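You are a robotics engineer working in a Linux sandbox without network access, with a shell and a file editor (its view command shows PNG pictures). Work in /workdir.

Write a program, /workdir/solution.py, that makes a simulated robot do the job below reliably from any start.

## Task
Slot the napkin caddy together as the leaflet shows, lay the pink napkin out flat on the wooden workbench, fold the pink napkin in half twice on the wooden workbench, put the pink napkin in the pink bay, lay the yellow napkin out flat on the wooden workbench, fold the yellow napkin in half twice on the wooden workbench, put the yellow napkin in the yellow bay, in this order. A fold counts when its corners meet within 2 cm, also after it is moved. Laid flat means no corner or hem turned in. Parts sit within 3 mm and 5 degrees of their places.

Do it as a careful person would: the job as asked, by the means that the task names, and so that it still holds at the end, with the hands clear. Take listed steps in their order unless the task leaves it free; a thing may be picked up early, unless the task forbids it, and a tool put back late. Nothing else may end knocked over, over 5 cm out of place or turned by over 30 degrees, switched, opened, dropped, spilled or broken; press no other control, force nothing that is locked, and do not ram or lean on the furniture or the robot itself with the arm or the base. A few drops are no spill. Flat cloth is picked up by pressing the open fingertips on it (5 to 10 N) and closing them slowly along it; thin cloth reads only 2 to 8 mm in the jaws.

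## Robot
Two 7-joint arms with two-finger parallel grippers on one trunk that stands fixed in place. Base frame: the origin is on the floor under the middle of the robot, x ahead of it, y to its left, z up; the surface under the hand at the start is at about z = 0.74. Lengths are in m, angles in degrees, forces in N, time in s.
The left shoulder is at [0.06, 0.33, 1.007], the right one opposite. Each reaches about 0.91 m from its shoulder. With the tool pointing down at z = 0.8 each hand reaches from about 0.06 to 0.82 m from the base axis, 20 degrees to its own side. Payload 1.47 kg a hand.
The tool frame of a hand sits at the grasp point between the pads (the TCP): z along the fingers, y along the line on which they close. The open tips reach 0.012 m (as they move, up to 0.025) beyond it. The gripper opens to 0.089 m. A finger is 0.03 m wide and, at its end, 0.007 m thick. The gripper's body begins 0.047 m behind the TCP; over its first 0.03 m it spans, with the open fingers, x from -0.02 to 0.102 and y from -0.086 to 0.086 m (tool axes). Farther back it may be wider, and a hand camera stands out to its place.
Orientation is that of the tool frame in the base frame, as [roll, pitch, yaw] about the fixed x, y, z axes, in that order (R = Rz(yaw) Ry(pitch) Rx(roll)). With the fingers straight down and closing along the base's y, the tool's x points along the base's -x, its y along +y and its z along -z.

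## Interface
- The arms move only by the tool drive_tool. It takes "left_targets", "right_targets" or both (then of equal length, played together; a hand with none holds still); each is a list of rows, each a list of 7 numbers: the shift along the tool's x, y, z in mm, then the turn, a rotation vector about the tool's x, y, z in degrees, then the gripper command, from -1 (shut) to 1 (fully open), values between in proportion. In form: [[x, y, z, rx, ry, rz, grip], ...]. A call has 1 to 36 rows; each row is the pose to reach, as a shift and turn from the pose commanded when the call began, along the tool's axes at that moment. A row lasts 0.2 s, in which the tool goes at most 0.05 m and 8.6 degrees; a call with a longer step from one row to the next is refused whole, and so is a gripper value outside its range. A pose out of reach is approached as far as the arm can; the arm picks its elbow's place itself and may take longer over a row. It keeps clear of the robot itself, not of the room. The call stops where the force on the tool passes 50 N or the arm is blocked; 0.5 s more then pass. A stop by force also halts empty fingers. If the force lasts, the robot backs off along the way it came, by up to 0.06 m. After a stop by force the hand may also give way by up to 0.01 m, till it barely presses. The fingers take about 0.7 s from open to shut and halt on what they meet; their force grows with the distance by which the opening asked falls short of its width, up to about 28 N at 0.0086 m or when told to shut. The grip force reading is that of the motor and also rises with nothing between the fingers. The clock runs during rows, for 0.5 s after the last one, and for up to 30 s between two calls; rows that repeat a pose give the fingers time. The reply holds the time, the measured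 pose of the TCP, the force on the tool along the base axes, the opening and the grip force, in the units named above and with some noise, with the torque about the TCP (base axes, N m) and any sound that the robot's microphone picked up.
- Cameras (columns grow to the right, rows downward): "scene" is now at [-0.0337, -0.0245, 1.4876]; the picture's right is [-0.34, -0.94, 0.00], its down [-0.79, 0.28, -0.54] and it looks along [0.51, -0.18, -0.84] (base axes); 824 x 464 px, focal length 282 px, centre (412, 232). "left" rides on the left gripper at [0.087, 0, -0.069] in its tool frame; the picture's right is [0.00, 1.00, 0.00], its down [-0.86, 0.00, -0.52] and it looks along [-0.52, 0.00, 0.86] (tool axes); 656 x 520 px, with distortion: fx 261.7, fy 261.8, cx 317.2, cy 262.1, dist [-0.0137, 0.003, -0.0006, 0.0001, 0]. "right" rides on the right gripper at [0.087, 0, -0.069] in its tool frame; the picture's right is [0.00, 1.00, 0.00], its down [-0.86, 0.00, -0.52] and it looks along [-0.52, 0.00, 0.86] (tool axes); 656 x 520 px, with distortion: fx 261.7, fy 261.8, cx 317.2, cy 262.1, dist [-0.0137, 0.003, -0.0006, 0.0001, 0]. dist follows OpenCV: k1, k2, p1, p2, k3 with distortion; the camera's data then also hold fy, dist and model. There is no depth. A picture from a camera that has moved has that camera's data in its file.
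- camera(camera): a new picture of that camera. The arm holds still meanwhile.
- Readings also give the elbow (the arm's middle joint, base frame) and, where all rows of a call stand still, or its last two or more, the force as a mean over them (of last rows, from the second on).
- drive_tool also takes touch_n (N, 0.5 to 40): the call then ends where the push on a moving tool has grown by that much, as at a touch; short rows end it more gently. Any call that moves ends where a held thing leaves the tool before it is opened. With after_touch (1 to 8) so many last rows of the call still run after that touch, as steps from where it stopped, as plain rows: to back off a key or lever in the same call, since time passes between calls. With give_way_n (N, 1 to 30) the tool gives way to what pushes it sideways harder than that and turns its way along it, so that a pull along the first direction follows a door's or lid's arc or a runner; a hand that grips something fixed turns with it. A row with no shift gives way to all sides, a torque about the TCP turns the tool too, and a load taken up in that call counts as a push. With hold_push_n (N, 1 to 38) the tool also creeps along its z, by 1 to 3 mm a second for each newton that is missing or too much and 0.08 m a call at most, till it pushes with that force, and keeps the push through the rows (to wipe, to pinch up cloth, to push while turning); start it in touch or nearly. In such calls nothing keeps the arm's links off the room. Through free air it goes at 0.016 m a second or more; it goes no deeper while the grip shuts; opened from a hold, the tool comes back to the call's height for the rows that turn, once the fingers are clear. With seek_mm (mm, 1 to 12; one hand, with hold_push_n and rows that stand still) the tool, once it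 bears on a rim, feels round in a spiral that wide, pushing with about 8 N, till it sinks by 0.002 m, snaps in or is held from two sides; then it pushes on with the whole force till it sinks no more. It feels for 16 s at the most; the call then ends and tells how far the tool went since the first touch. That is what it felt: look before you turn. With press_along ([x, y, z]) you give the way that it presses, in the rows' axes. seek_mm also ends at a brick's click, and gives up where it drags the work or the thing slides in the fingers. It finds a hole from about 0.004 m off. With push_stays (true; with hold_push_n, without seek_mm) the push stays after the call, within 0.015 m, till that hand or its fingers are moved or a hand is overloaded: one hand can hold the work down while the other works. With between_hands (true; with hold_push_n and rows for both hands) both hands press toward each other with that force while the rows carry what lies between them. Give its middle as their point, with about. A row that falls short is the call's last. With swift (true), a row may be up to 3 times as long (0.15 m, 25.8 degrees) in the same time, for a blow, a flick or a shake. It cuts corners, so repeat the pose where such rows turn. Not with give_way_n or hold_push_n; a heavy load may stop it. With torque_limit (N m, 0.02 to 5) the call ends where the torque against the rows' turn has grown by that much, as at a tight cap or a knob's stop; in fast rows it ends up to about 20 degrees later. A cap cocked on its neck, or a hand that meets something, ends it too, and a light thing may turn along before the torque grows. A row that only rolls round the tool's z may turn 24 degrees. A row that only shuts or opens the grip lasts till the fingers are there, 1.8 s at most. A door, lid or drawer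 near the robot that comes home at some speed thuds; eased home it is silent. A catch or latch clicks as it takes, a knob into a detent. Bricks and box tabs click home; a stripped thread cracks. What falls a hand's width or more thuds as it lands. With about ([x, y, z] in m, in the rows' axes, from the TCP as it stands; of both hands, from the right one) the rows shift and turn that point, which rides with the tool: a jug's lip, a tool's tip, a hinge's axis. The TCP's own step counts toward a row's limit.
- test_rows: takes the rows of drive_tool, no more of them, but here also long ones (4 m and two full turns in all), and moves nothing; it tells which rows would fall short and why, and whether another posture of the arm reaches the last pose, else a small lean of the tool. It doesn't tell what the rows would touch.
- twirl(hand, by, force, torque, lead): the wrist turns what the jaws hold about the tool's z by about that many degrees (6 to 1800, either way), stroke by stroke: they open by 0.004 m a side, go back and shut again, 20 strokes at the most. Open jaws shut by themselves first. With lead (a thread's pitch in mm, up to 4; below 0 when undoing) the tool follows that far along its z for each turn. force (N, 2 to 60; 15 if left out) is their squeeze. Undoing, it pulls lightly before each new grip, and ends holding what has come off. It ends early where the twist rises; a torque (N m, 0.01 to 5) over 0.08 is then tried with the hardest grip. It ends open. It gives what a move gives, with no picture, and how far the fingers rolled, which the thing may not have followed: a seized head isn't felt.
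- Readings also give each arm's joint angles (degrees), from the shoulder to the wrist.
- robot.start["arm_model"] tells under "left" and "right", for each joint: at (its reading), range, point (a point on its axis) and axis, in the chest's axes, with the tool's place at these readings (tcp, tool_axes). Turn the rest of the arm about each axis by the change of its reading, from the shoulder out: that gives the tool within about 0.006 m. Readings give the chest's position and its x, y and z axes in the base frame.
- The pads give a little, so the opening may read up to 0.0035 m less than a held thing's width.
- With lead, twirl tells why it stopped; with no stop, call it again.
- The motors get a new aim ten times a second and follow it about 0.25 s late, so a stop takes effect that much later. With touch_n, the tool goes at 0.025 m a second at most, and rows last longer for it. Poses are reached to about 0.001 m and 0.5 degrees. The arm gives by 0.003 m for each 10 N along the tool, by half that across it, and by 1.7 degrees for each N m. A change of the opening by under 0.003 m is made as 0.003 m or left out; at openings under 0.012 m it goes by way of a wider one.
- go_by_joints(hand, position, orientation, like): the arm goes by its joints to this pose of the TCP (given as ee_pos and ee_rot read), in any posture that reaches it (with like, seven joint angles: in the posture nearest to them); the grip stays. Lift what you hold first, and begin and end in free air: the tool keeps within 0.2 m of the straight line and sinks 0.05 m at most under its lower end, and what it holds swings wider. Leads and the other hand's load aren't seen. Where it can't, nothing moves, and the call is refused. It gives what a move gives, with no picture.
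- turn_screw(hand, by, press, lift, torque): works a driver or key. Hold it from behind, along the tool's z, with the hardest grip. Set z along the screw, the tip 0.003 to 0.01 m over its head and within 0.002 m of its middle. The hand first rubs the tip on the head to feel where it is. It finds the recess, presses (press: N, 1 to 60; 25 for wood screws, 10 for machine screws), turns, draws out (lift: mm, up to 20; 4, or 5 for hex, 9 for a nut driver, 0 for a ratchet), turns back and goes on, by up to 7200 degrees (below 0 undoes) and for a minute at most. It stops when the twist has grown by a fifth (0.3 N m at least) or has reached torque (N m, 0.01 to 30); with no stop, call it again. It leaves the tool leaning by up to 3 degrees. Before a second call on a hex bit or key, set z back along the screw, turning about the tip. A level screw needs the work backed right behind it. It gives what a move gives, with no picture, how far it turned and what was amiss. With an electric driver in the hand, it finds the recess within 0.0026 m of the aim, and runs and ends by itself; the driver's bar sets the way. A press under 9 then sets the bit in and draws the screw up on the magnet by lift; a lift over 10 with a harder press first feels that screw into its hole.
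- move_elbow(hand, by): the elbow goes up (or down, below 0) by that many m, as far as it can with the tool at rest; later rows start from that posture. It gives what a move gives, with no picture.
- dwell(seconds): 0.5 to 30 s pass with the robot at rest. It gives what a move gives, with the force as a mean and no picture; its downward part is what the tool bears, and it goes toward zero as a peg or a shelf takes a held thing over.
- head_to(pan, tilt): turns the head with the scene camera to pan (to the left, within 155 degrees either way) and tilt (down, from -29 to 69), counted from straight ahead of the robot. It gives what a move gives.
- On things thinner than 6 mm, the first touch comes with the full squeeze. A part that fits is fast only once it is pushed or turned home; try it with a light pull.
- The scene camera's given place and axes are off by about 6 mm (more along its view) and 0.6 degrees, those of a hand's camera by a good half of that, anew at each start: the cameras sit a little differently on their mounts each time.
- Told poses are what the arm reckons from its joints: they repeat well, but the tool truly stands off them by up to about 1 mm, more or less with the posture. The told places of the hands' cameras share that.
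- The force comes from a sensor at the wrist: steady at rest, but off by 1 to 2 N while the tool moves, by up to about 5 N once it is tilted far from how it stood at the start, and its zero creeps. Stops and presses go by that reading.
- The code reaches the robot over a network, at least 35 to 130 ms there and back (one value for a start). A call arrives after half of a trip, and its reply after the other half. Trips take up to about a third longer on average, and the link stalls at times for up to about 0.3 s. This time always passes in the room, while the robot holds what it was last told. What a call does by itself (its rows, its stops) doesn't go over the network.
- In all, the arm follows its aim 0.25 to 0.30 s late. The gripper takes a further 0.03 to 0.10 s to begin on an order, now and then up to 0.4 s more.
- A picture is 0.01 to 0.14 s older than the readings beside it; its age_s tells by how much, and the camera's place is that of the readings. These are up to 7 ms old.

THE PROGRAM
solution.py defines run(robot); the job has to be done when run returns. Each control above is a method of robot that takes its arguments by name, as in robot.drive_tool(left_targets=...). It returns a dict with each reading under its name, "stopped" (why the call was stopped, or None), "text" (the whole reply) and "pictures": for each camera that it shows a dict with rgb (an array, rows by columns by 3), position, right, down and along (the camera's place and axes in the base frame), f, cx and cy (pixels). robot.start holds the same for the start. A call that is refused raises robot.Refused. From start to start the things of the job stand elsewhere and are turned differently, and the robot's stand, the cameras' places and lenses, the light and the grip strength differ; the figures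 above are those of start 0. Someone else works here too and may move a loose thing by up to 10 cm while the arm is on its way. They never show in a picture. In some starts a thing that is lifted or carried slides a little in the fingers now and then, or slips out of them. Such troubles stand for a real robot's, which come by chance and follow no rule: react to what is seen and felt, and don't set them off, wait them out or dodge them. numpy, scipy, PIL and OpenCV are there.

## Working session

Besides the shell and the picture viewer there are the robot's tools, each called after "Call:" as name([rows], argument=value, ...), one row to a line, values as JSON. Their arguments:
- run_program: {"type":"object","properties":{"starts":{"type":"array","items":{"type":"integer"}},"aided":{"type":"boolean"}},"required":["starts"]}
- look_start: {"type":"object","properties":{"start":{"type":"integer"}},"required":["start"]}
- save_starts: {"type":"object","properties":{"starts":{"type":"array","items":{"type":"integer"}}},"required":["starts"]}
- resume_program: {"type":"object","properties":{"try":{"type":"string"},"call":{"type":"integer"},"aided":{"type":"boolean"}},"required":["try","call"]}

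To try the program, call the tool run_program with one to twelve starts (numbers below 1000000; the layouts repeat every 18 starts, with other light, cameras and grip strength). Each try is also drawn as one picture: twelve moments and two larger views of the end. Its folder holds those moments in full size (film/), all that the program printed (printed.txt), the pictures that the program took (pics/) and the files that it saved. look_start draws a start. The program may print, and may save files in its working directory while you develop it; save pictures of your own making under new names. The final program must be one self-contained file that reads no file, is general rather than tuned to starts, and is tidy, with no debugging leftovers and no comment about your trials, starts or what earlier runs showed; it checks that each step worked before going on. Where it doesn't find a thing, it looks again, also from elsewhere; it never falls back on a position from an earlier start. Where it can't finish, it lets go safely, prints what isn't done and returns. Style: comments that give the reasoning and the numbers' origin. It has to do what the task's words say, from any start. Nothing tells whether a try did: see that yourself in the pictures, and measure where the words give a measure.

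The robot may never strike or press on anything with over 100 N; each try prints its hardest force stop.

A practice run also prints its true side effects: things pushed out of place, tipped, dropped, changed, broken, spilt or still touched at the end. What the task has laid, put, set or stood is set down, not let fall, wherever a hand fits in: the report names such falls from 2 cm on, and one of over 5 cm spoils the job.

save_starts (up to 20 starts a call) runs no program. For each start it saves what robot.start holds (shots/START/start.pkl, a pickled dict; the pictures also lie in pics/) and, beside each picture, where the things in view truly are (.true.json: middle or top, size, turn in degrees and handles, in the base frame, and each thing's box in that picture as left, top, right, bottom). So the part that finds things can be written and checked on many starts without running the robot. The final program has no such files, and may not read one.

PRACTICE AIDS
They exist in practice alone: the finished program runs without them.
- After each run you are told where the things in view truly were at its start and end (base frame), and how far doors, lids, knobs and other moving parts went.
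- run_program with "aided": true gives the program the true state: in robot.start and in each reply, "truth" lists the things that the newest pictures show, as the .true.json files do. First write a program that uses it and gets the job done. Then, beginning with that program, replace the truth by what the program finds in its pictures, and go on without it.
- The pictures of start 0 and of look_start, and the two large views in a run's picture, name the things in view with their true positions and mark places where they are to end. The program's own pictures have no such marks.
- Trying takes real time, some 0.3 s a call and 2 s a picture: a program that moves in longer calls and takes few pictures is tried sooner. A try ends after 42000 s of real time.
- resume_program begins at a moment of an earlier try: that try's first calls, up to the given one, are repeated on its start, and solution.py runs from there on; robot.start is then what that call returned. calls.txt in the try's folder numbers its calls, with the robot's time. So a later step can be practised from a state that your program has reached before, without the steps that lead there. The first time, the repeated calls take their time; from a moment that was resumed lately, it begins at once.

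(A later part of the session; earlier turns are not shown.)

View /workdir/dev/all0.png

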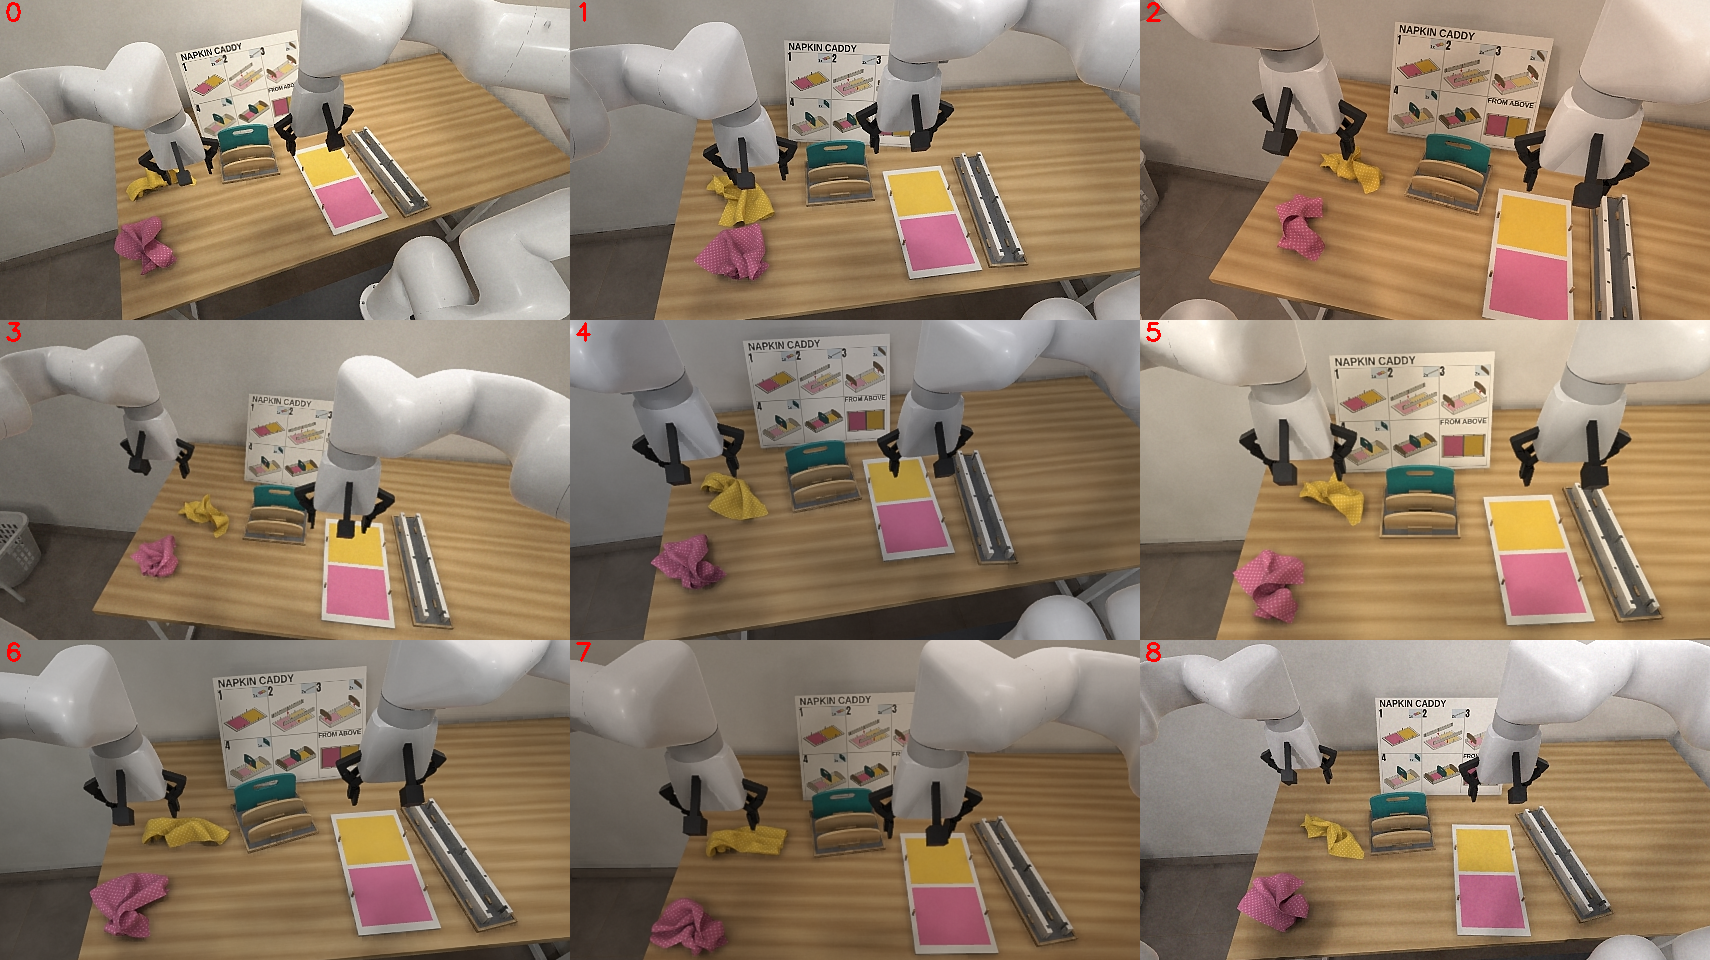

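View /workdir/dev/all1.png

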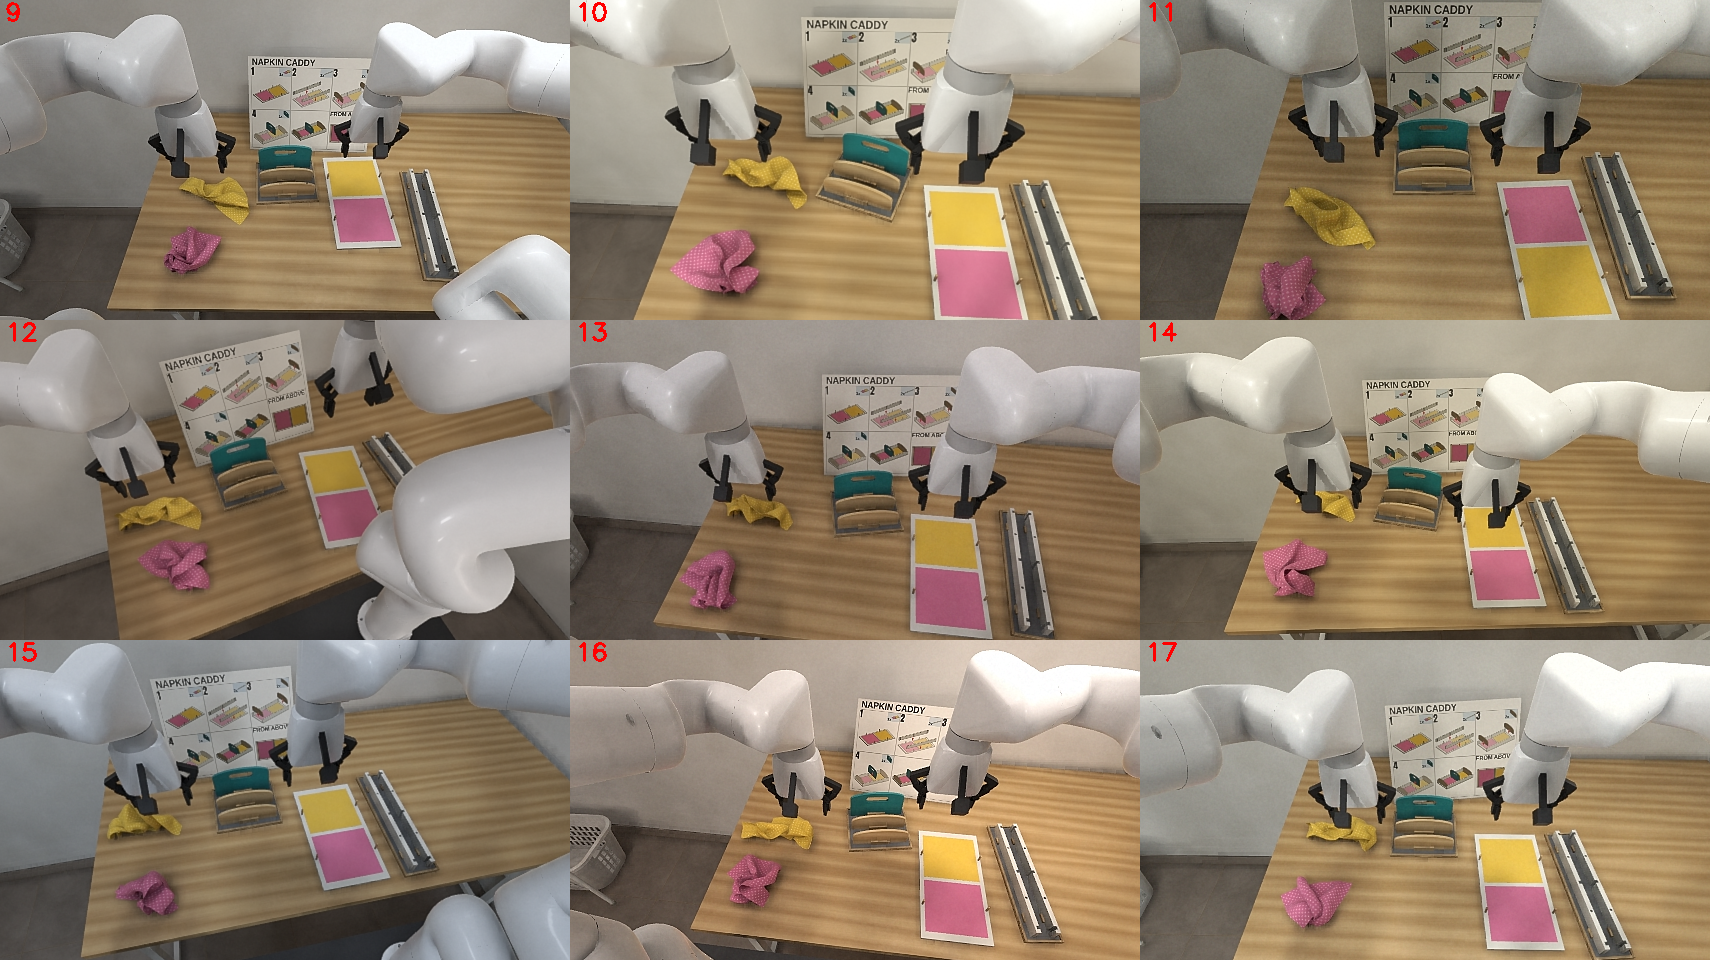

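```bash
cd /workdir; cat > dev/base0.py <<'EOF'
import numpy as np, cv2, pickle, time
from scipy.spatial.transform import Rotation as Rot

def rpy(v): return Rot.from_euler('xyz', v, degrees=True).as_matrix()
def down(yaw=0., pitch=0., roll=0.):
    # yaw 0: tool x along -x; pitch>0 tilts the fingers away from the camera side
    return Rot.from_euler('z', yaw, degrees=True).as_matrix() @ np.diag([-1.,1,-1]) @ Rot.from_euler('yx', [pitch, roll], degrees=True).as_matrix()
CAM = np.array([0.087,0,-0.069])
class Bot:
    def __init__(s, robot):
        s.r=robot; s.last=robot.start; s.grip={'left':1.,'right':1.}; s.n=0
    def pose(s,h):
        return np.array(s.last[h+'_ee_pos']), rpy(s.last[h+'_ee_rot'])
    def go(s,h,p,R=None,grip=None,step=0.045,**kw):
        p0,R0=s.pose(h)
        if R is None: R=R0
        if grip is not None: s.grip[h]=grip
        d=R0.T@(np.array(p)-p0); rv=Rot.from_matrix(R0.T@R).as_rotvec(degrees=True)
        n=int(max(1,np.ceil(np.linalg.norm(d)/step),np.ceil(np.linalg.norm(rv)/8)))
        rows=[list(d*1000*k/n)+list(rv*k/n)+[s.grip[h]] for k in range(1,n+1)]
        s.last=s.r.drive_tool(**{h+'_targets':rows},**kw)
        return s.last
    def look(s,h,name):
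        r=s.r.camera(camera=h); s.last=r
        p=r['pictures'][h]
        pickle.dump(r,open(name+'.pkl','wb'))
        cv2.imwrite(name+'.png',p['rgb'][:,:,::-1])
        return p
    def cam_at(s,h,c,R):
        return s.go(h,np.array(c)-R@CAM,R)
EOF
cat dev/base0.py > solution.py; cat >> solution.py <<'EOF'
def run(robot):
    b=Bot(robot)
    for t in robot.start['truth']: print(t)
    r=b.go('left',[0.35,0.35,1.05],down(0)); print(r.keys(), r['text'], r['pictures'].keys())
    # leaflet
    b.cam_at('right',[0.62,-0.08,1.03],down(0,-25)); print(b.last['text']); b.look('right','leaf0')
    b.cam_at('right',[0.66,0.03,1.02],down(0,-25)); b.look('right','leaf1')
    b.cam_at('right',[0.66,-0.19,1.02],down(0,-25)); b.look('right','leaf2')
    b.cam_at('right',[0.55,-0.228,1.02],down(0,31)); print(b.last['text']); b.look('right','cad0')
    b.cam_at('right',[0.47,-0.426,1.02],down(0,31)); print(b.last['text']); b.look('right','side0')
    b.cam_at('right',[0.47,-0.30,0.92],down(-90,0)); print(b.last['text']); b.look('right','side1')
    b.cam_at('right',[0.36,-0.33,0.88],down(-90,0)); print(b.last['text']); b.look('right','side2')
    b.cam_at('right',[0.47,-0.33,0.88],down(-90,0)); print(b.last['text']); b.look('right','side3')
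    b.cam_at('right',[0.58,-0.33,0.88],down(-90,0)); print(b.last['text']); b.look('right','side4')
    b.cam_at('right',[0.40,-0.2,0.98],down(0,0))
    b.cam_at('right',[0.43,0.0,0.90],down(0,0)); print(b.last['text']); b.look('right','board0')
    b.cam_at('right',[0.50,0.0,0.96],down(0,0)); print(b.last['text']); b.look('right','board1')
    b.cam_at('right',[0.62,0.0,0.98],down(0,31)); print(b.last['text']); b.look('right','board2')
EOF
```

```text
(no output)
```

Call:
run_program(starts=[9], aided=true)

```text
start 9: the program crashed; ended at 4 s after 3 calls; force stops 0; side effects: none; picture: runs/003_start9/film.png
truly, at the start (base frame, m): caddy side middle [0.468, -0.451, 0.762], turned -93.0 degrees; caddy side middle [0.471, -0.401, 0.762], turned 87.0 degrees; caddy end board middle [0.564, -0.002, 0.776], turned -86.0 degrees; caddy end board middle [0.623, 0.002, 0.776], turned -86.0 degrees; caddy divider middle [0.683, 0.005, 0.796], turned -86.0 degrees; pink napkin middle [0.346, 0.275, 0.758], its own corners [[0.335, 0.306, 0.741], [0.301, 0.245, 0.743], [0.395, 0.231, 0.741], [0.406, 0.343, 0.741]], 25% lying open; wooden workbench top [0.598, -0.31, 0.74], turned -90.0 degrees; pink bay top [0.471, -0.232, 0.748], turned -88.0 degrees; yellow napkin middle [0.566, 0.237, 0.751], its own corners [[0.641, 0.334, 0.742], [0.584, 0.298, 0.741], [0.451, 0.143, 0.741], [0.645, 0.198, 0.742]], 34% lying open; yellow bay top [0.637, -0.224, 0.748], turned -88.0 degrees; napkin caddy middle [0.554, -0.228, 0.756], turned -88.0 degrees; board tray middle [0.623, 0.002, 0.751], turned -86.0 degrees; narrow tray middle [0.469, -0.426, 0.747], turned -93.0 degrees; leaflet middle [0.865, -0.081, 0.873], turned -92.0 degrees
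truly, at the end (base frame, m): caddy side middle [0.468, -0.451, 0.762], turned -93.0 degrees; caddy side middle [0.471, -0.401, 0.762], turned 87.0 degrees; caddy end board middle [0.564, -0.002, 0.776], turned -86.0 degrees; caddy end board middle [0.623, 0.002, 0.776], turned -86.0 degrees; caddy divider middle [0.683, 0.005, 0.796], turned -86.0 degrees; pink napkin middle [0.346, 0.275, 0.758], its own corners [[0.335, 0.306, 0.741], [0.301, 0.245, 0.743], [0.395, 0.231, 0.741], [0.406, 0.343, 0.741]], 25% lying open; wooden workbench top [0.598, -0.31, 0.74], turned -90.0 degrees; pink bay top [0.471, -0.232, 0.748], turned -88.0 degrees; yellow napkin middle [0.566, 0.237, 0.751], its own corners [[0.641, 0.334, 0.742], [0.584, 0.298, 0.741], [0.451, 0.143, 0.741], [0.645, 0.198, 0.742]], 34% lying open; yellow bay top [0.637, -0.224, 0.748], turned -88.0 degrees; leaflet middle [0.865, -0.081, 0.873], turned -92.0 degrees; board tray middle [0.623, 0.002, 0.751], turned -86.0 degrees; napkin caddy middle [0.554, -0.228, 0.756], turned -88.0 degrees
turn about the tool's z of", 'chest position', 'chest axes', 'head pan, tilt', 'truth', 'pictures']) time_s: 2.3
left_ee_pos: [0.3506, 0.3499, 1.0498]
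left_ee_rot: [180.0, 0.0, 180.0]
left_contact_force: [0.3, 0.3, -0.1]
left_ft_torque: [-0.04, 0.04, 0.0]
left_opening: 0.0889
left_grasp_force: 0.1
left_joint angles: [29.3, -41.5, -23.4, 135.3, -15.4, 83.9, -167.0]
left_elbow: [-0.0671, 0.4259, 1.258]
right_ee_pos: [0.5227, -0.1931, 0.9778]
right_ee_rot: [-180.0, 0.0, -180.0]
right_contact_force: [0.0, 0.2, 0.2]
right_ft_torque: [-0.03, 0.01, 0.0]
right_opening: 0.0889
right_grasp_force: 0.1
right_joint angles: [-62.6, 30.4, 92.3, 111.0, -31.9, 73.2, -139.6]
right_elbow: [0.174, -0.436, 1.261]
left joints allow a turn about the tool's z of: [80.0, -360.0]
chest position: [-0.0001, -0.0, 1.007]
chest axes: [[1.0, 0.0, 0.0], [0.0, 1.0, 0.0], [0.0, 0.0, 1.0]]
head pan, tilt: [0.4, 54.5] dict_keys([])
time_s: 4.2
left_ee_pos: [0.3507, 0.3496, 1.0499]
left_ee_rot: [180.0, 0.1, 180.0]
left_contact_force: [0.1, 0.1, -0.3]
left_ft_torque: [-0.01, 0.01, 0.0]
left_opening: 0.0889
left_grasp_force: 0.1
left_joint angles: [29.3, -41.5, -23.4, 135.3, -15.3, 83.9, -167.0]
left_elbow: [-0.0671, 0.4259, 1.258]
right_ee_pos: [0.7285, -0.0805, 1.005]
right_ee_rot: [179.8, 24.6, 179.9]
right_contact_force: [-0.4, -0.5, 0.6]
right_ft_torque: [0.05, -0.03, 0.04]
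right_opening: 0.0889
right_grasp_force: 0.1
right_joint angles: [-13.1, 45.1, 58.9, 72.6, -55.9, 64.5, -132.1]
right_elbow: [0.2909, -0.3369, 1.1952]
right joints allow a turn about the tool's z of: [320.0, -40.0]
chest position: [-0.0001, -0.0, 1.007]
chest axes: [[1.0, 0.0001, 0.0], [-0.0001, 1.0, 0.0], [0.0, 0.0, 1.0]]
head pan, tilt: [0.4, 54.5]
Traceback (most recent call last):
  File "solution.py", line 37, in run
    b.cam_at('right',[0.66,0.03,1.02],down(0,-25)); b.look('right','leaf1')
    ~~~~~~~~^^^^^^^^^^^^^^^^^^^^^^^^^^^^^^^^^^^^^^
  File "solution.py", line 30, in cam_at
    return s.go(h,np.array(c)-R@CAM,R)
           ~~~~^^^^^^^^^^^^^^^^^^^^^^^
  File "solution.py", line 15, in go
    p0,R0=s.pose(h)
          ~~~~~~^^^
  File "solution.py", line 13, in pose
    return np.array(s.last[h+'_ee_pos']), rpy(s.last[h+'_ee_rot'])
                    ~~~~~~^^^^^^^^^^^^^
KeyError: 'right_ee_pos'
```

```bash
cd /workdir; sed -i 's/r=s.r.camera(camera=h); s.last=r/r=s.r.camera(camera=h); print({k:v for k,v in r.items() if k not in ("pictures","truth")}) if s.n==0 else 0; s.n+=1; r["state"]=s.last/' dev/base0.py
cat dev/base0.py > solution.py; cat >> solution.py <<'EOF'
def run(robot):
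    b=Bot(robot)
    r=b.go('left',[0.35,0.35,1.05],down(0))
    b.cam_at('right',[0.62,-0.08,1.03],down(0,-25)); b.look('right','leaf0')
    b.cam_at('right',[0.63,0.03,1.02],down(0,-25)); b.look('right','leaf1')
    b.cam_at('right',[0.63,-0.19,1.02],down(0,-25)); b.look('right','leaf2')
    b.cam_at('right',[0.55,-0.228,1.02],down(0,31)); b.look('right','cad0')
    b.cam_at('right',[0.47,-0.426,1.02],down(0,31)); b.look('right','side0')
    b.cam_at('right',[0.47,-0.30,0.92],down(-90,0)); b.look('right','side1')
    b.cam_at('right',[0.36,-0.33,0.88],down(-90,0)); b.look('right','side2')
    b.cam_at('right',[0.47,-0.33,0.88],down(-90,0)); b.look('right','side3')
    b.cam_at('right',[0.58,-0.33,0.88],down(-90,0)); b.look('right','side4')
    b.cam_at('right',[0.40,-0.2,0.98],down(0,0))
    b.cam_at('right',[0.43,0.0,0.90],down(0,0)); b.look('right','board0')
    b.cam_at('right',[0.50,0.0,0.96],down(0,0)); b.look('right','board1')
    b.cam_at('right',[0.62,0.0,1.00],down(0,31)); b.look('right','board2')
EOF
```

```text
(no output)
```

Call:
run_program(starts=[9], aided=true)

```text
start 9: the program ran to its end; ended at 28 s after 26 calls; force stops 0; side effects: none; picture: runs/004_start9/film.png
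truly, at the start (base frame, m): caddy side middle [0.468, -0.451, 0.762], turned -93.0 degrees; caddy side middle [0.471, -0.401, 0.762], turned 87.0 degrees; caddy end board middle [0.564, -0.002, 0.776], turned -86.0 degrees; caddy end board middle [0.623, 0.002, 0.776], turned -86.0 degrees; caddy divider middle [0.683, 0.005, 0.796], turned -86.0 degrees; pink napkin middle [0.346, 0.275, 0.758], its own corners [[0.335, 0.306, 0.741], [0.301, 0.245, 0.743], [0.395, 0.231, 0.741], [0.406, 0.343, 0.741]], 25% lying open; wooden workbench top [0.598, -0.31, 0.74], turned -90.0 degrees; pink bay top [0.471, -0.232, 0.748], turned -88.0 degrees; yellow napkin middle [0.566, 0.237, 0.751], its own corners [[0.641, 0.334, 0.742], [0.584, 0.298, 0.741], [0.451, 0.143, 0.741], [0.645, 0.198, 0.742]], 34% lying open; yellow bay top [0.637, -0.224, 0.748], turned -88.0 degrees; napkin caddy middle [0.554, -0.228, 0.756], turned -88.0 degrees; board tray middle [0.623, 0.002, 0.751], turned -86.0 degrees; narrow tray middle [0.469, -0.426, 0.747], turned -93.0 degrees; leaflet middle [0.865, -0.081, 0.873], turned -92.0 degrees
truly, at the end (base frame, m): caddy side middle [0.468, -0.451, 0.762], turned -93.0 degrees; caddy side middle [0.471, -0.401, 0.762], turned 87.0 degrees; caddy end board middle [0.564, -0.002, 0.776], turned -86.0 degrees; caddy end board middle [0.623, 0.002, 0.776], turned -86.0 degrees; caddy divider middle [0.683, 0.005, 0.796], turned -86.0 degrees; pink napkin middle [0.346, 0.275, 0.758], its own corners [[0.335, 0.306, 0.741], [0.301, 0.245, 0.743], [0.395, 0.231, 0.741], [0.406, 0.343, 0.741]], 25% lying open; wooden workbench top [0.598, -0.31, 0.74], turned -90.0 degrees; pink bay top [0.471, -0.232, 0.748], turned -88.0 degrees;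 yellow napkin middle [0.566, 0.237, 0.751], its own corners [[0.641, 0.334, 0.742], [0.584, 0.298, 0.741], [0.451, 0.143, 0.741], [0.645, 0.198, 0.742]], 34% lying open; yellow bay top [0.637, -0.224, 0.748], turned -88.0 degrees; board tray middle [0.623, 0.002, 0.751], turned -86.0 degrees; leaflet middle [0.865, -0.081, 0.873], turned -92.0 degrees; napkin caddy middle [0.554, -0.228, 0.756], turned -88.0 degrees
{'stopped': None, 'text': 'taken', 'taken': ''}
```

```bash
cd /workdir; ls runs/004_start9 runs/004_start9/pics | head -80; cat runs/004_start9/calls.txt | head -5; cat > dev/mont.py <<'EOF'
import sys,cv2,numpy as np
# usage: mont.py out cols scale files...
out,cols,sc=sys.argv[1],int(sys.argv[2]),float(sys.argv[3])
ims=[]
for f in sys.argv[4:]:
    crop=None
    if '@' in f: f,c=f.split('@'); crop=list(map(int,c.split(',')))
    im=cv2.imread(f)
    if crop: im=im[crop[1]:crop[3],crop[0]:crop[2]]
    im=cv2.resize(im,None,fx=sc,fy=sc,interpolation=cv2.INTER_CUBIC if sc>1 else cv2.INTER_AREA)
    cv2.putText(im,f.split('/')[-1][:-4],(3,14),0,0.5,(0,0,255),1)
    ims.append(im)
h=max(i.shape[0] for i in ims); w=max(i.shape[1] for i in ims)
ims=[cv2.copyMakeBorder(i,0,h-i.shape[0],0,w-i.shape[1],0) for i in ims]
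while len(ims)%cols: ims.append(np.zeros_like(ims[0]))
cv2.imwrite(out,np.vstack([np.hstack(ims[i:i+cols]) for i in range(0,len(ims),cols)]))
EOF
python3 -c "
import cv2
im=cv2.imread('runs/004_start9/leaf0.png')[::-1,::-1]
cv2.imwrite('dev/v.png',cv2.resize(im,None,fx=2,fy=2,interpolation=cv2.INTER_CUBIC))"
```

```text
runs/004_start9:
board0.pkl
board0.png
board1.pkl
board1.png
board2.pkl
board2.png
cad0.pkl
cad0.png
calls.txt
film
film.png
leaf0.pkl
leaf0.png
leaf1.pkl
leaf1.png
leaf2.pkl
leaf2.png
pics
printed.txt
side0.pkl
side0.png
side1.pkl
side1.png
side2.pkl
side2.png
side3.pkl
side3.png
side4.pkl
side4.png
solution.py

runs/004_start9/pics:
000_left.json
000_left.png
000_right.json
000_right.png
000_scene.json
000_scene.png
003_right.json
003_right.png
006_right.json
006_right.png
008_right.json
008_right.png
010_right.json
010_right.png
013_right.json
013_right.png
015_right.json
015_right.png
017_right.json
017_right.png
020_right.json
020_right.png
022_right.json
022_right.png
026_right.json
026_right.png
028_right.json
028_right.png
030_right.json
030_right.png
1 2.3 s drive_tool
2 4.1 s drive_tool
3 4.2 s camera
4 5.6 s drive_tool
5 5.8 s camera
```

View /workdir/dev/v.png

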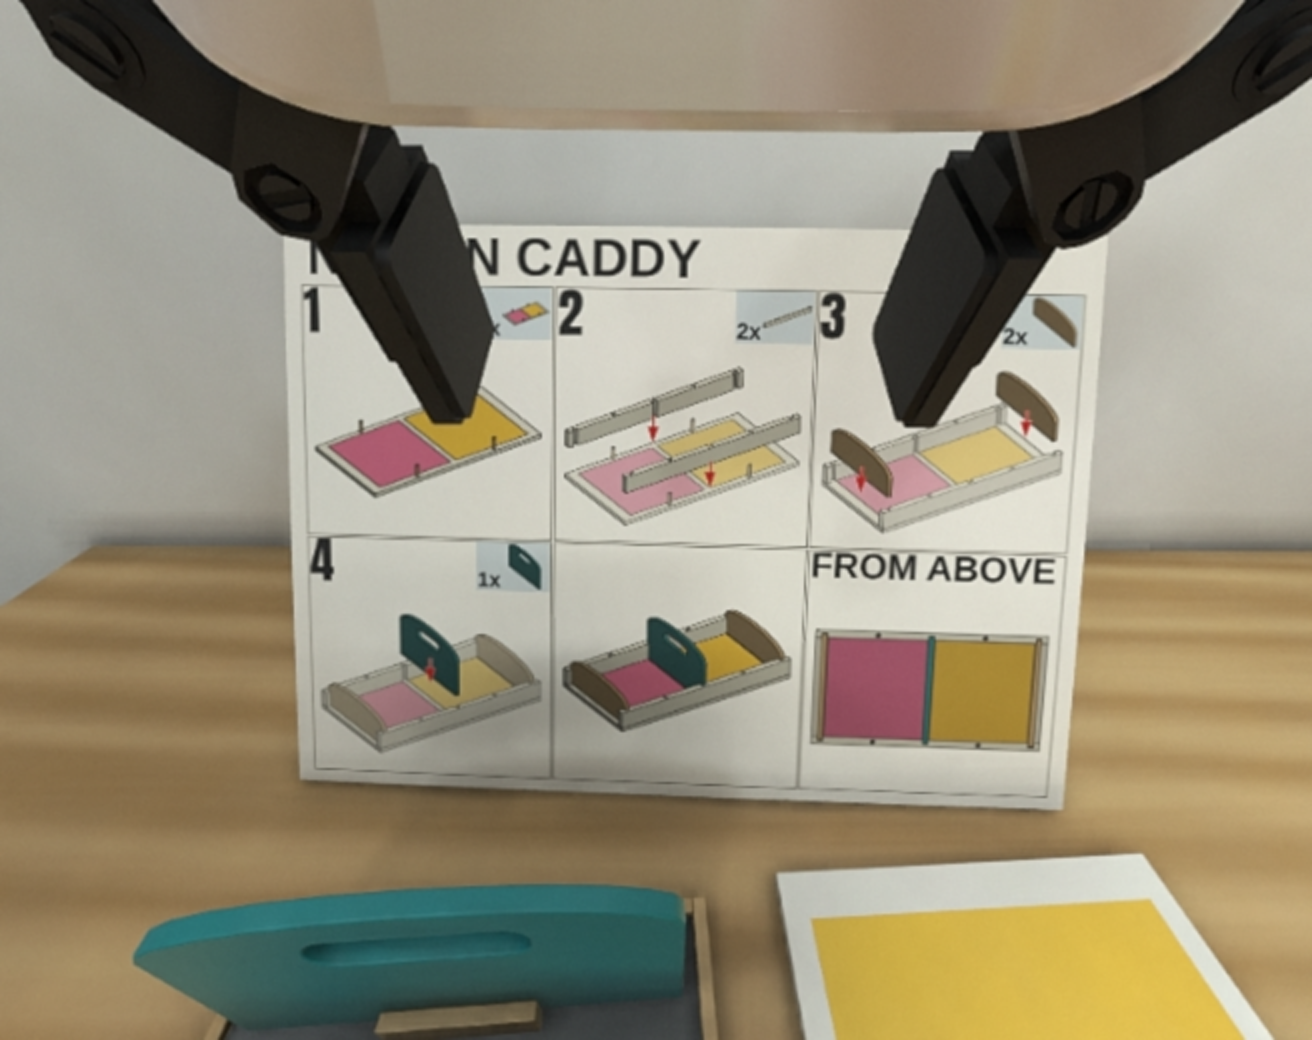

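```bash
cd /workdir; R=runs/004_start9; python3 dev/mont.py dev/v.png 2 1.3 $R/cad0.png $R/side0.png $R/side2.png $R/side3.png; python3 dev/mont.py dev/v2.png 2 1.2 $R/side4.png $R/board0.png $R/board1.png $R/board2.png
```

```text
(no output)
```

View /workdir/dev/v.png

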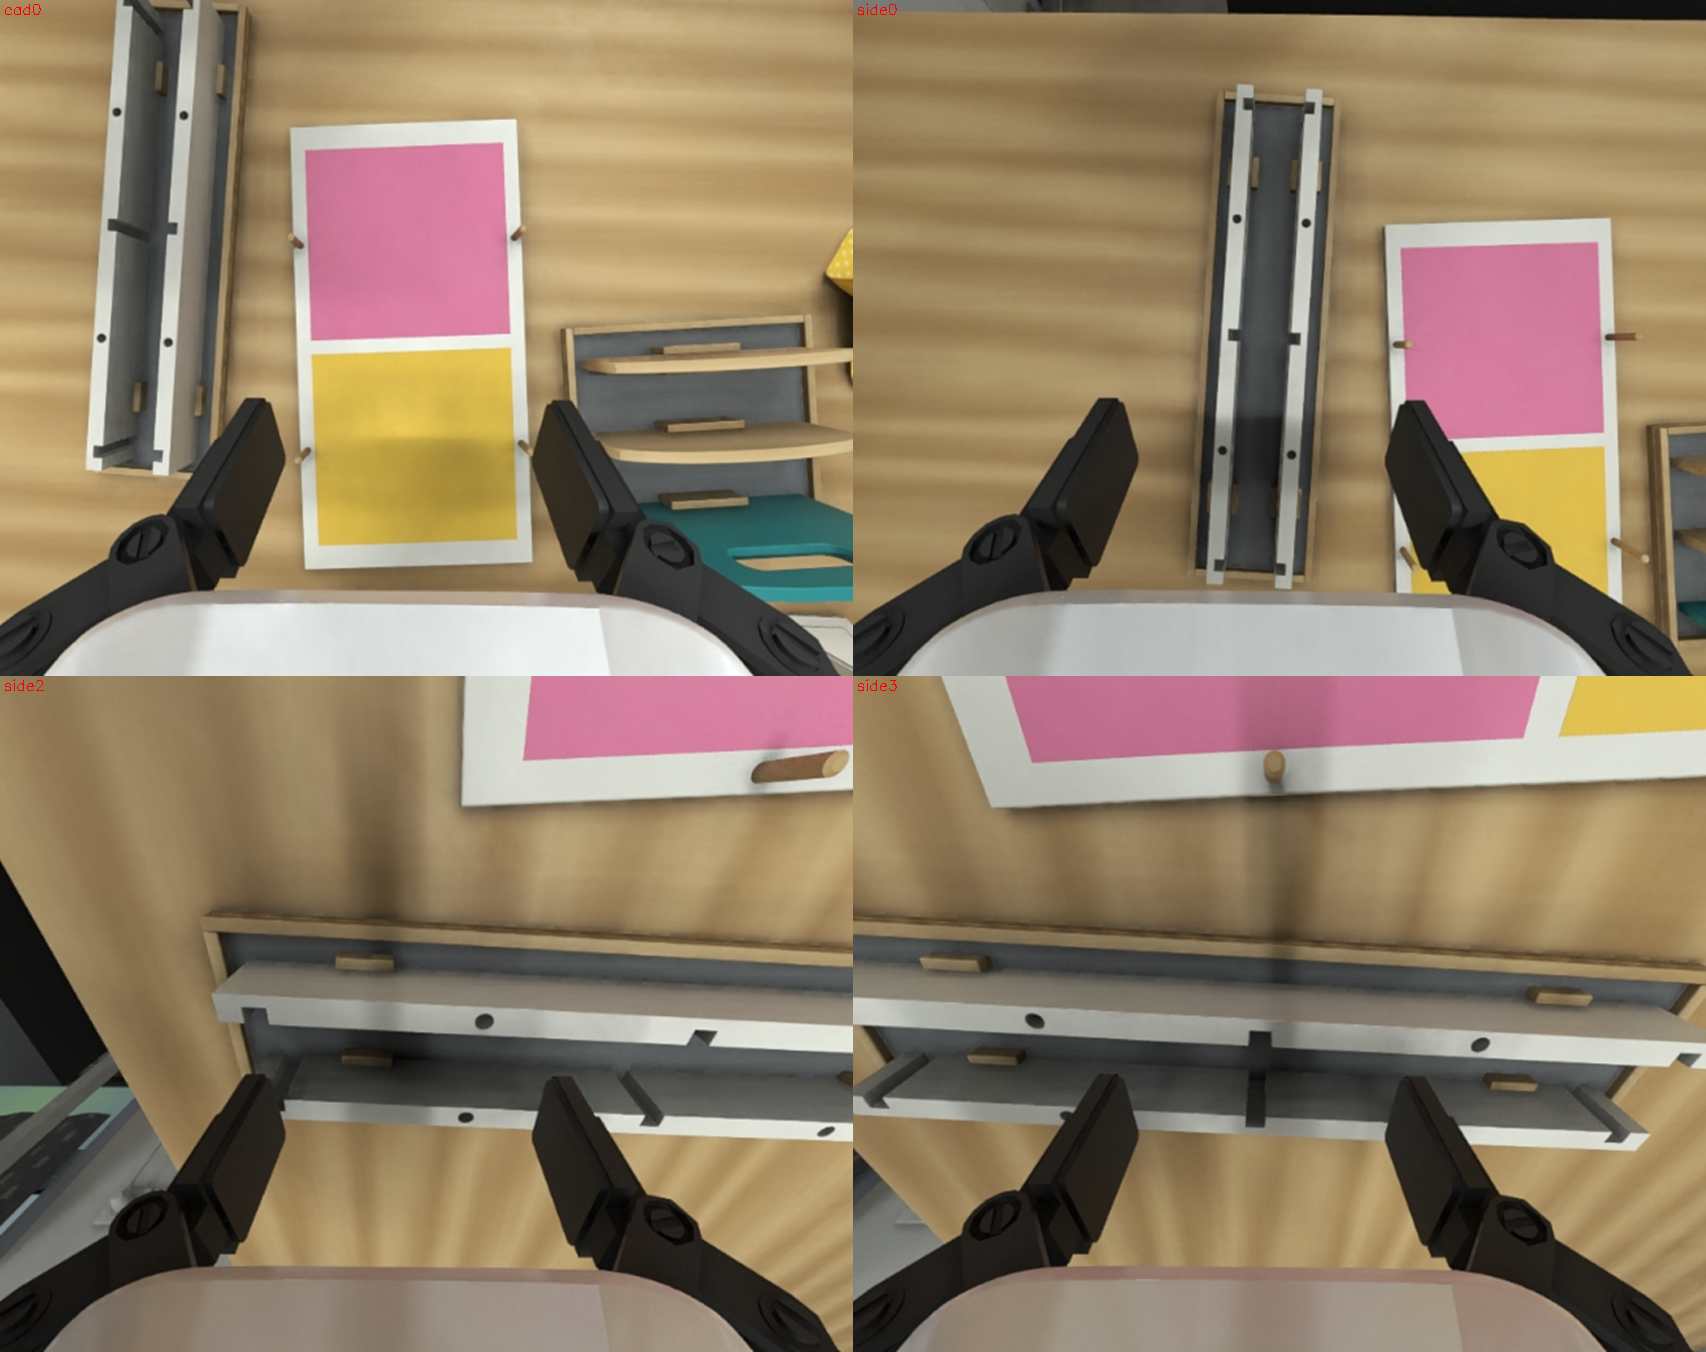

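View /workdir/dev/v2.png

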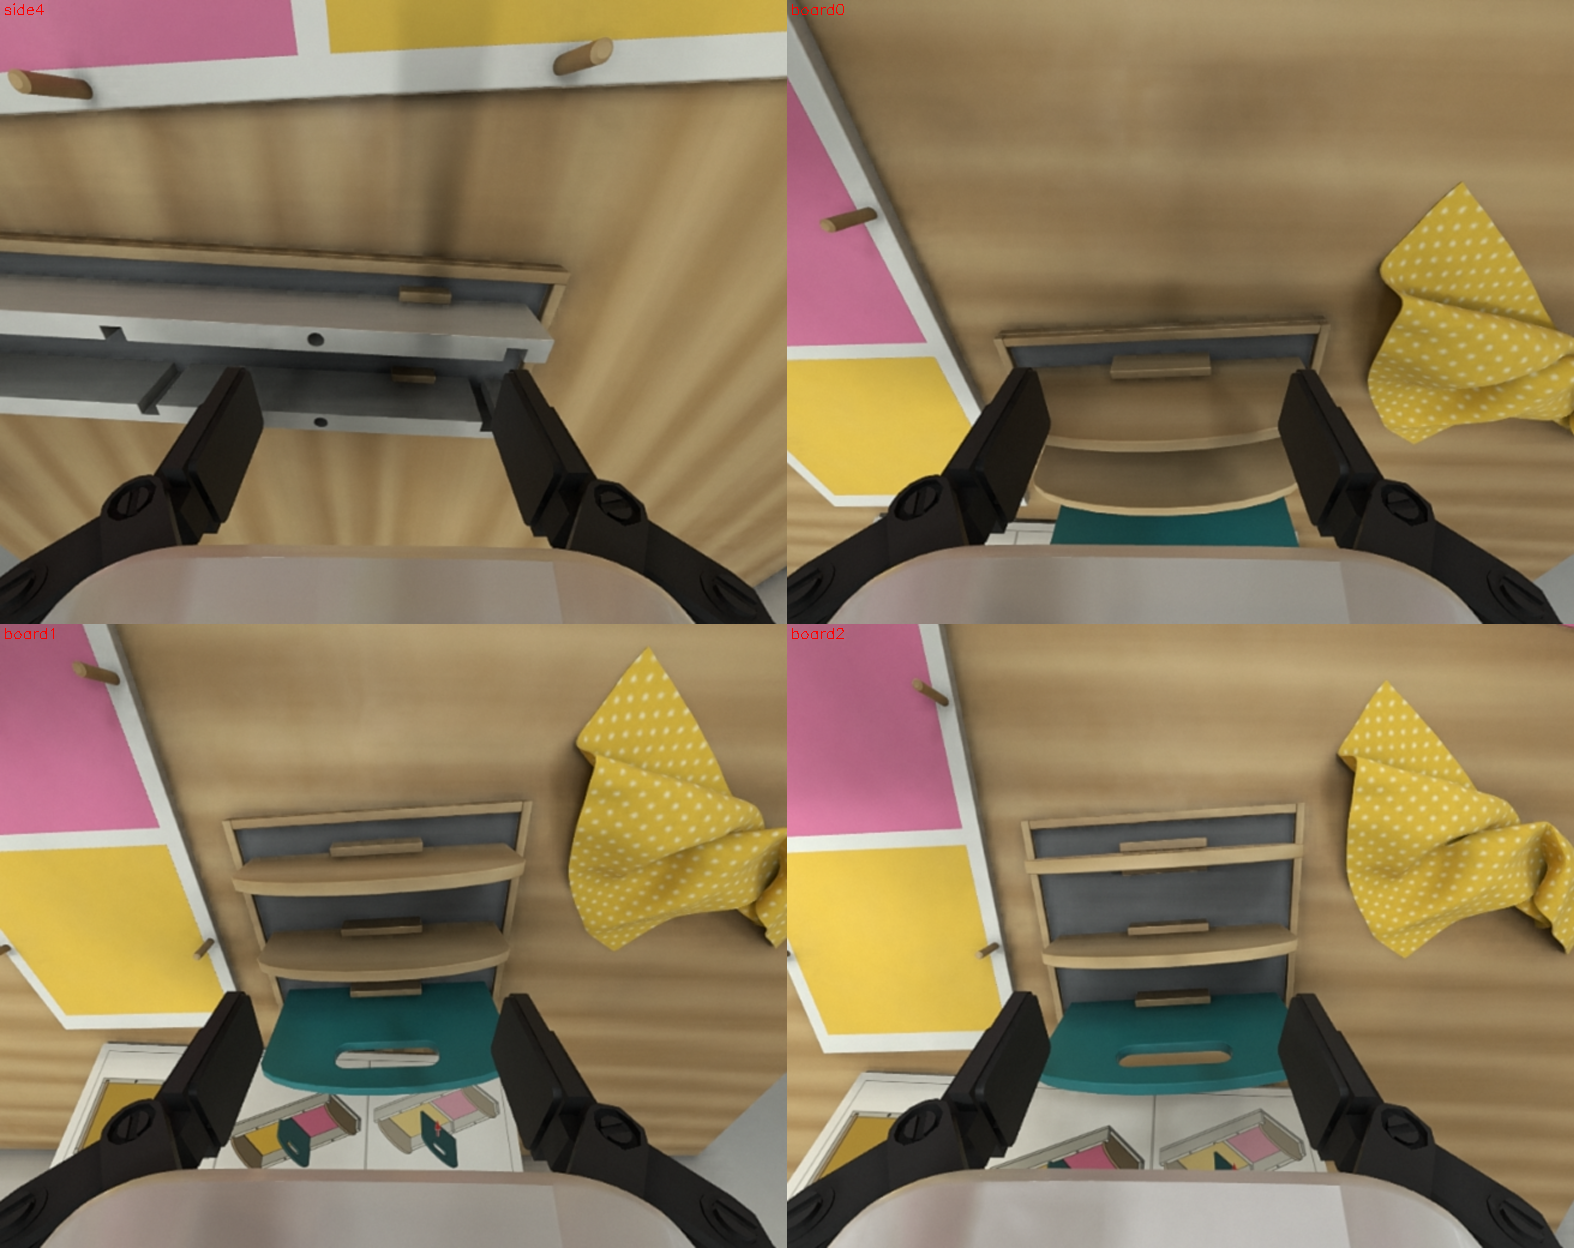

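```bash
cd /workdir
cat > dev/base0.py <<'EOF'
import numpy as np, cv2, pickle, time
from scipy.spatial.transform import Rotation as Rot
np.set_printoptions(precision=4,suppress=True,linewidth=200)
def rpy(v): return Rot.from_euler('xyz', v, degrees=True).as_matrix()
def down(yaw=0., pitch=0., roll=0.):
    return Rot.from_euler('z', yaw, degrees=True).as_matrix() @ np.diag([-1.,1,-1]) @ Rot.from_euler('yx', [pitch, roll], degrees=True).as_matrix()
CAM = np.array([0.087,0,-0.069])
def G(w): return float(np.clip(w/0.089*2-1,-1,1))
class Bot:
    def __init__(s, robot):
        s.r=robot; s.last=robot.start; s.n=0; s.truth=robot.start.get('truth')
        if 'left_ee_pos' not in s.last: s.last=robot.dwell(seconds=0.5)
        s.grip={h:(G(s.last[h+'_opening']) if s.last[h+'_opening']>0.012 else -1.) for h in ('left','right')}
    def pose(s,h):
        return np.array(s.last[h+'_ee_pos']), rpy(s.last[h+'_ee_rot'])
    def st(s,h,tag=''):
        l=s.last; print(tag,h,'t',l['time_s'],'p',l[h+'_ee_pos'],l[h+'_ee_rot'],'F',l[h+'_contact_force'],'open',l[h+'_opening'],'gf',l[h+'_grasp_force'],'stop',l['stopped'])
    def drive(s,**kw):
        s.last=s.r.drive_tool(**kw); s.truth=s.last.get('truth',s.truth)
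        return s.last
    def path(s,paths,step=0.045,rstep=8,**kw):
        # paths: hand -> list of (p,R,grip) waypoints, equal length
        cur={h:(*s.pose(h),s.grip[h]) for h in paths}; pts={h:[] for h in paths}
        for i in range(len(next(iter(paths.values())))):
            n=1; seg={}
            for h in paths:
                p,R,g=(list(paths[h][i])+[None,None])[:3]; p0,R0,g0=cur[h]
                p=p0 if p is None else np.array(p,float); R=R0 if R is None else R; g=g0 if g is None else g
                rv=Rot.from_matrix(R0.T@R).as_rotvec()
                n=int(max(n,np.ceil(np.linalg.norm(p-p0)/step),np.ceil(np.degrees(np.linalg.norm(rv))/rstep)))
                seg[h]=(p0,R0,g0,p,rv,g); cur[h]=(p,R,g)
            for h in paths:
                p0,R0,g0,p,rv,g=seg[h]
                pts[h]+=[(p0+(p-p0)*k/n,R0@Rot.from_rotvec(rv*k/n).as_matrix(),g0+(g-g0)*k/n) for k in range(1,n+1)]
        N=len(next(iter(pts.values())))
        for a in range(0,N,36):
            args={}
            for h in paths:
                p0,R0=s.pose(h)
                args[h+'_targets']=[list(R0.T@(p-p0)*1000)+list(Rot.from_matrix(R0.T@R).as_rotvec(degrees=True))+[g] for p,R,g in pts[h][a:a+36]]
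                s.grip[h]=args[h+'_targets'][-1][6]
            s.drive(**args,**kw)
            if s.last['stopped']: 
                if 'touch_n' not in kw: print('STOPPED',s.last['stopped'])
                break
        return s.last
    def go(s,h,p=None,R=None,grip=None,**kw): return s.path({h:[(p,R,grip)]},**kw)
    def by(s,h,d,**kw): return s.go(h,s.pose(h)[0]+d,**kw)
    def look(s,h,name):
        r=s.r.camera(camera=h); s.truth=r.get('truth',s.truth)
        p=r['pictures'][h]; r['state']=s.last
        pickle.dump(r,open(name+'.pkl','wb'))
        cv2.imwrite(name+'.png',p['rgb'][:,:,::-1])
        return p
    def cam_at(s,h,c,R,**kw):
        return s.go(h,np.array(c)-R@CAM,R,**kw)
    def T(s,name):
        for t in s.truth or []:
            if t['name']==name: return t
    def pinch(s,h,xy,yaw,w=0.04,f=7,z0=0.80,n=8):
        s.go(h,[*xy,z0+0.05],down(yaw),G(w)); s.go(h,[*xy,z0])
        s.go(h,[*xy,0.75],touch_n=3,step=0.005); s.st(h,'touch')
        g=s.grip[h]
        rows=[[0,0,0,0,0,0,g]]*3+[[0,0,0,0,0,0,g+(-1-g)*k/n] for k in range(1,n+1)]+[[0,0,0,0,0,0,-1]]*2
        s.drive(**{h+'_targets':rows},hold_push_n=f); s.grip[h]=-1.; s.st(h,'pinched')
EOF
cat dev/base0.py > solution.py; cat >> solution.py <<'EOF'
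def run(robot):
    b=Bot(robot); t0=time.time()
    b.go('right',[0.35,-0.3,1.0],down(0))
    for w in (0.089,0.06,0.04,0.02,0.0):
        b.go('left',[0.35,0.08,0.785],down(0),G(w))
        b.go('left',[0.35,0.08,0.74],touch_n=3,step=0.003); b.st('left',str(w))
        if w==0: print(b.last['text'])
        b.by('left',[0,0,0.02])
    print('wall',time.time()-t0)
    b.go('left',[0.40,0.27,0.95],down(0),1); b.look('left','a0')
    b.pinch('left',[0.346,0.275],0); print(b.last['text'])
    b.go('left',[0.346,0.275,0.9],step=0.02); b.st('left')
    b.go('left',[0.40,0.1,1.12],step=0.03); b.st('left')
    b.look('scene','a1'); print(b.T('pink napkin'))
    b.look('left','a2')
    print('wall',time.time()-t0)
EOF
```

```text
(no output)
```

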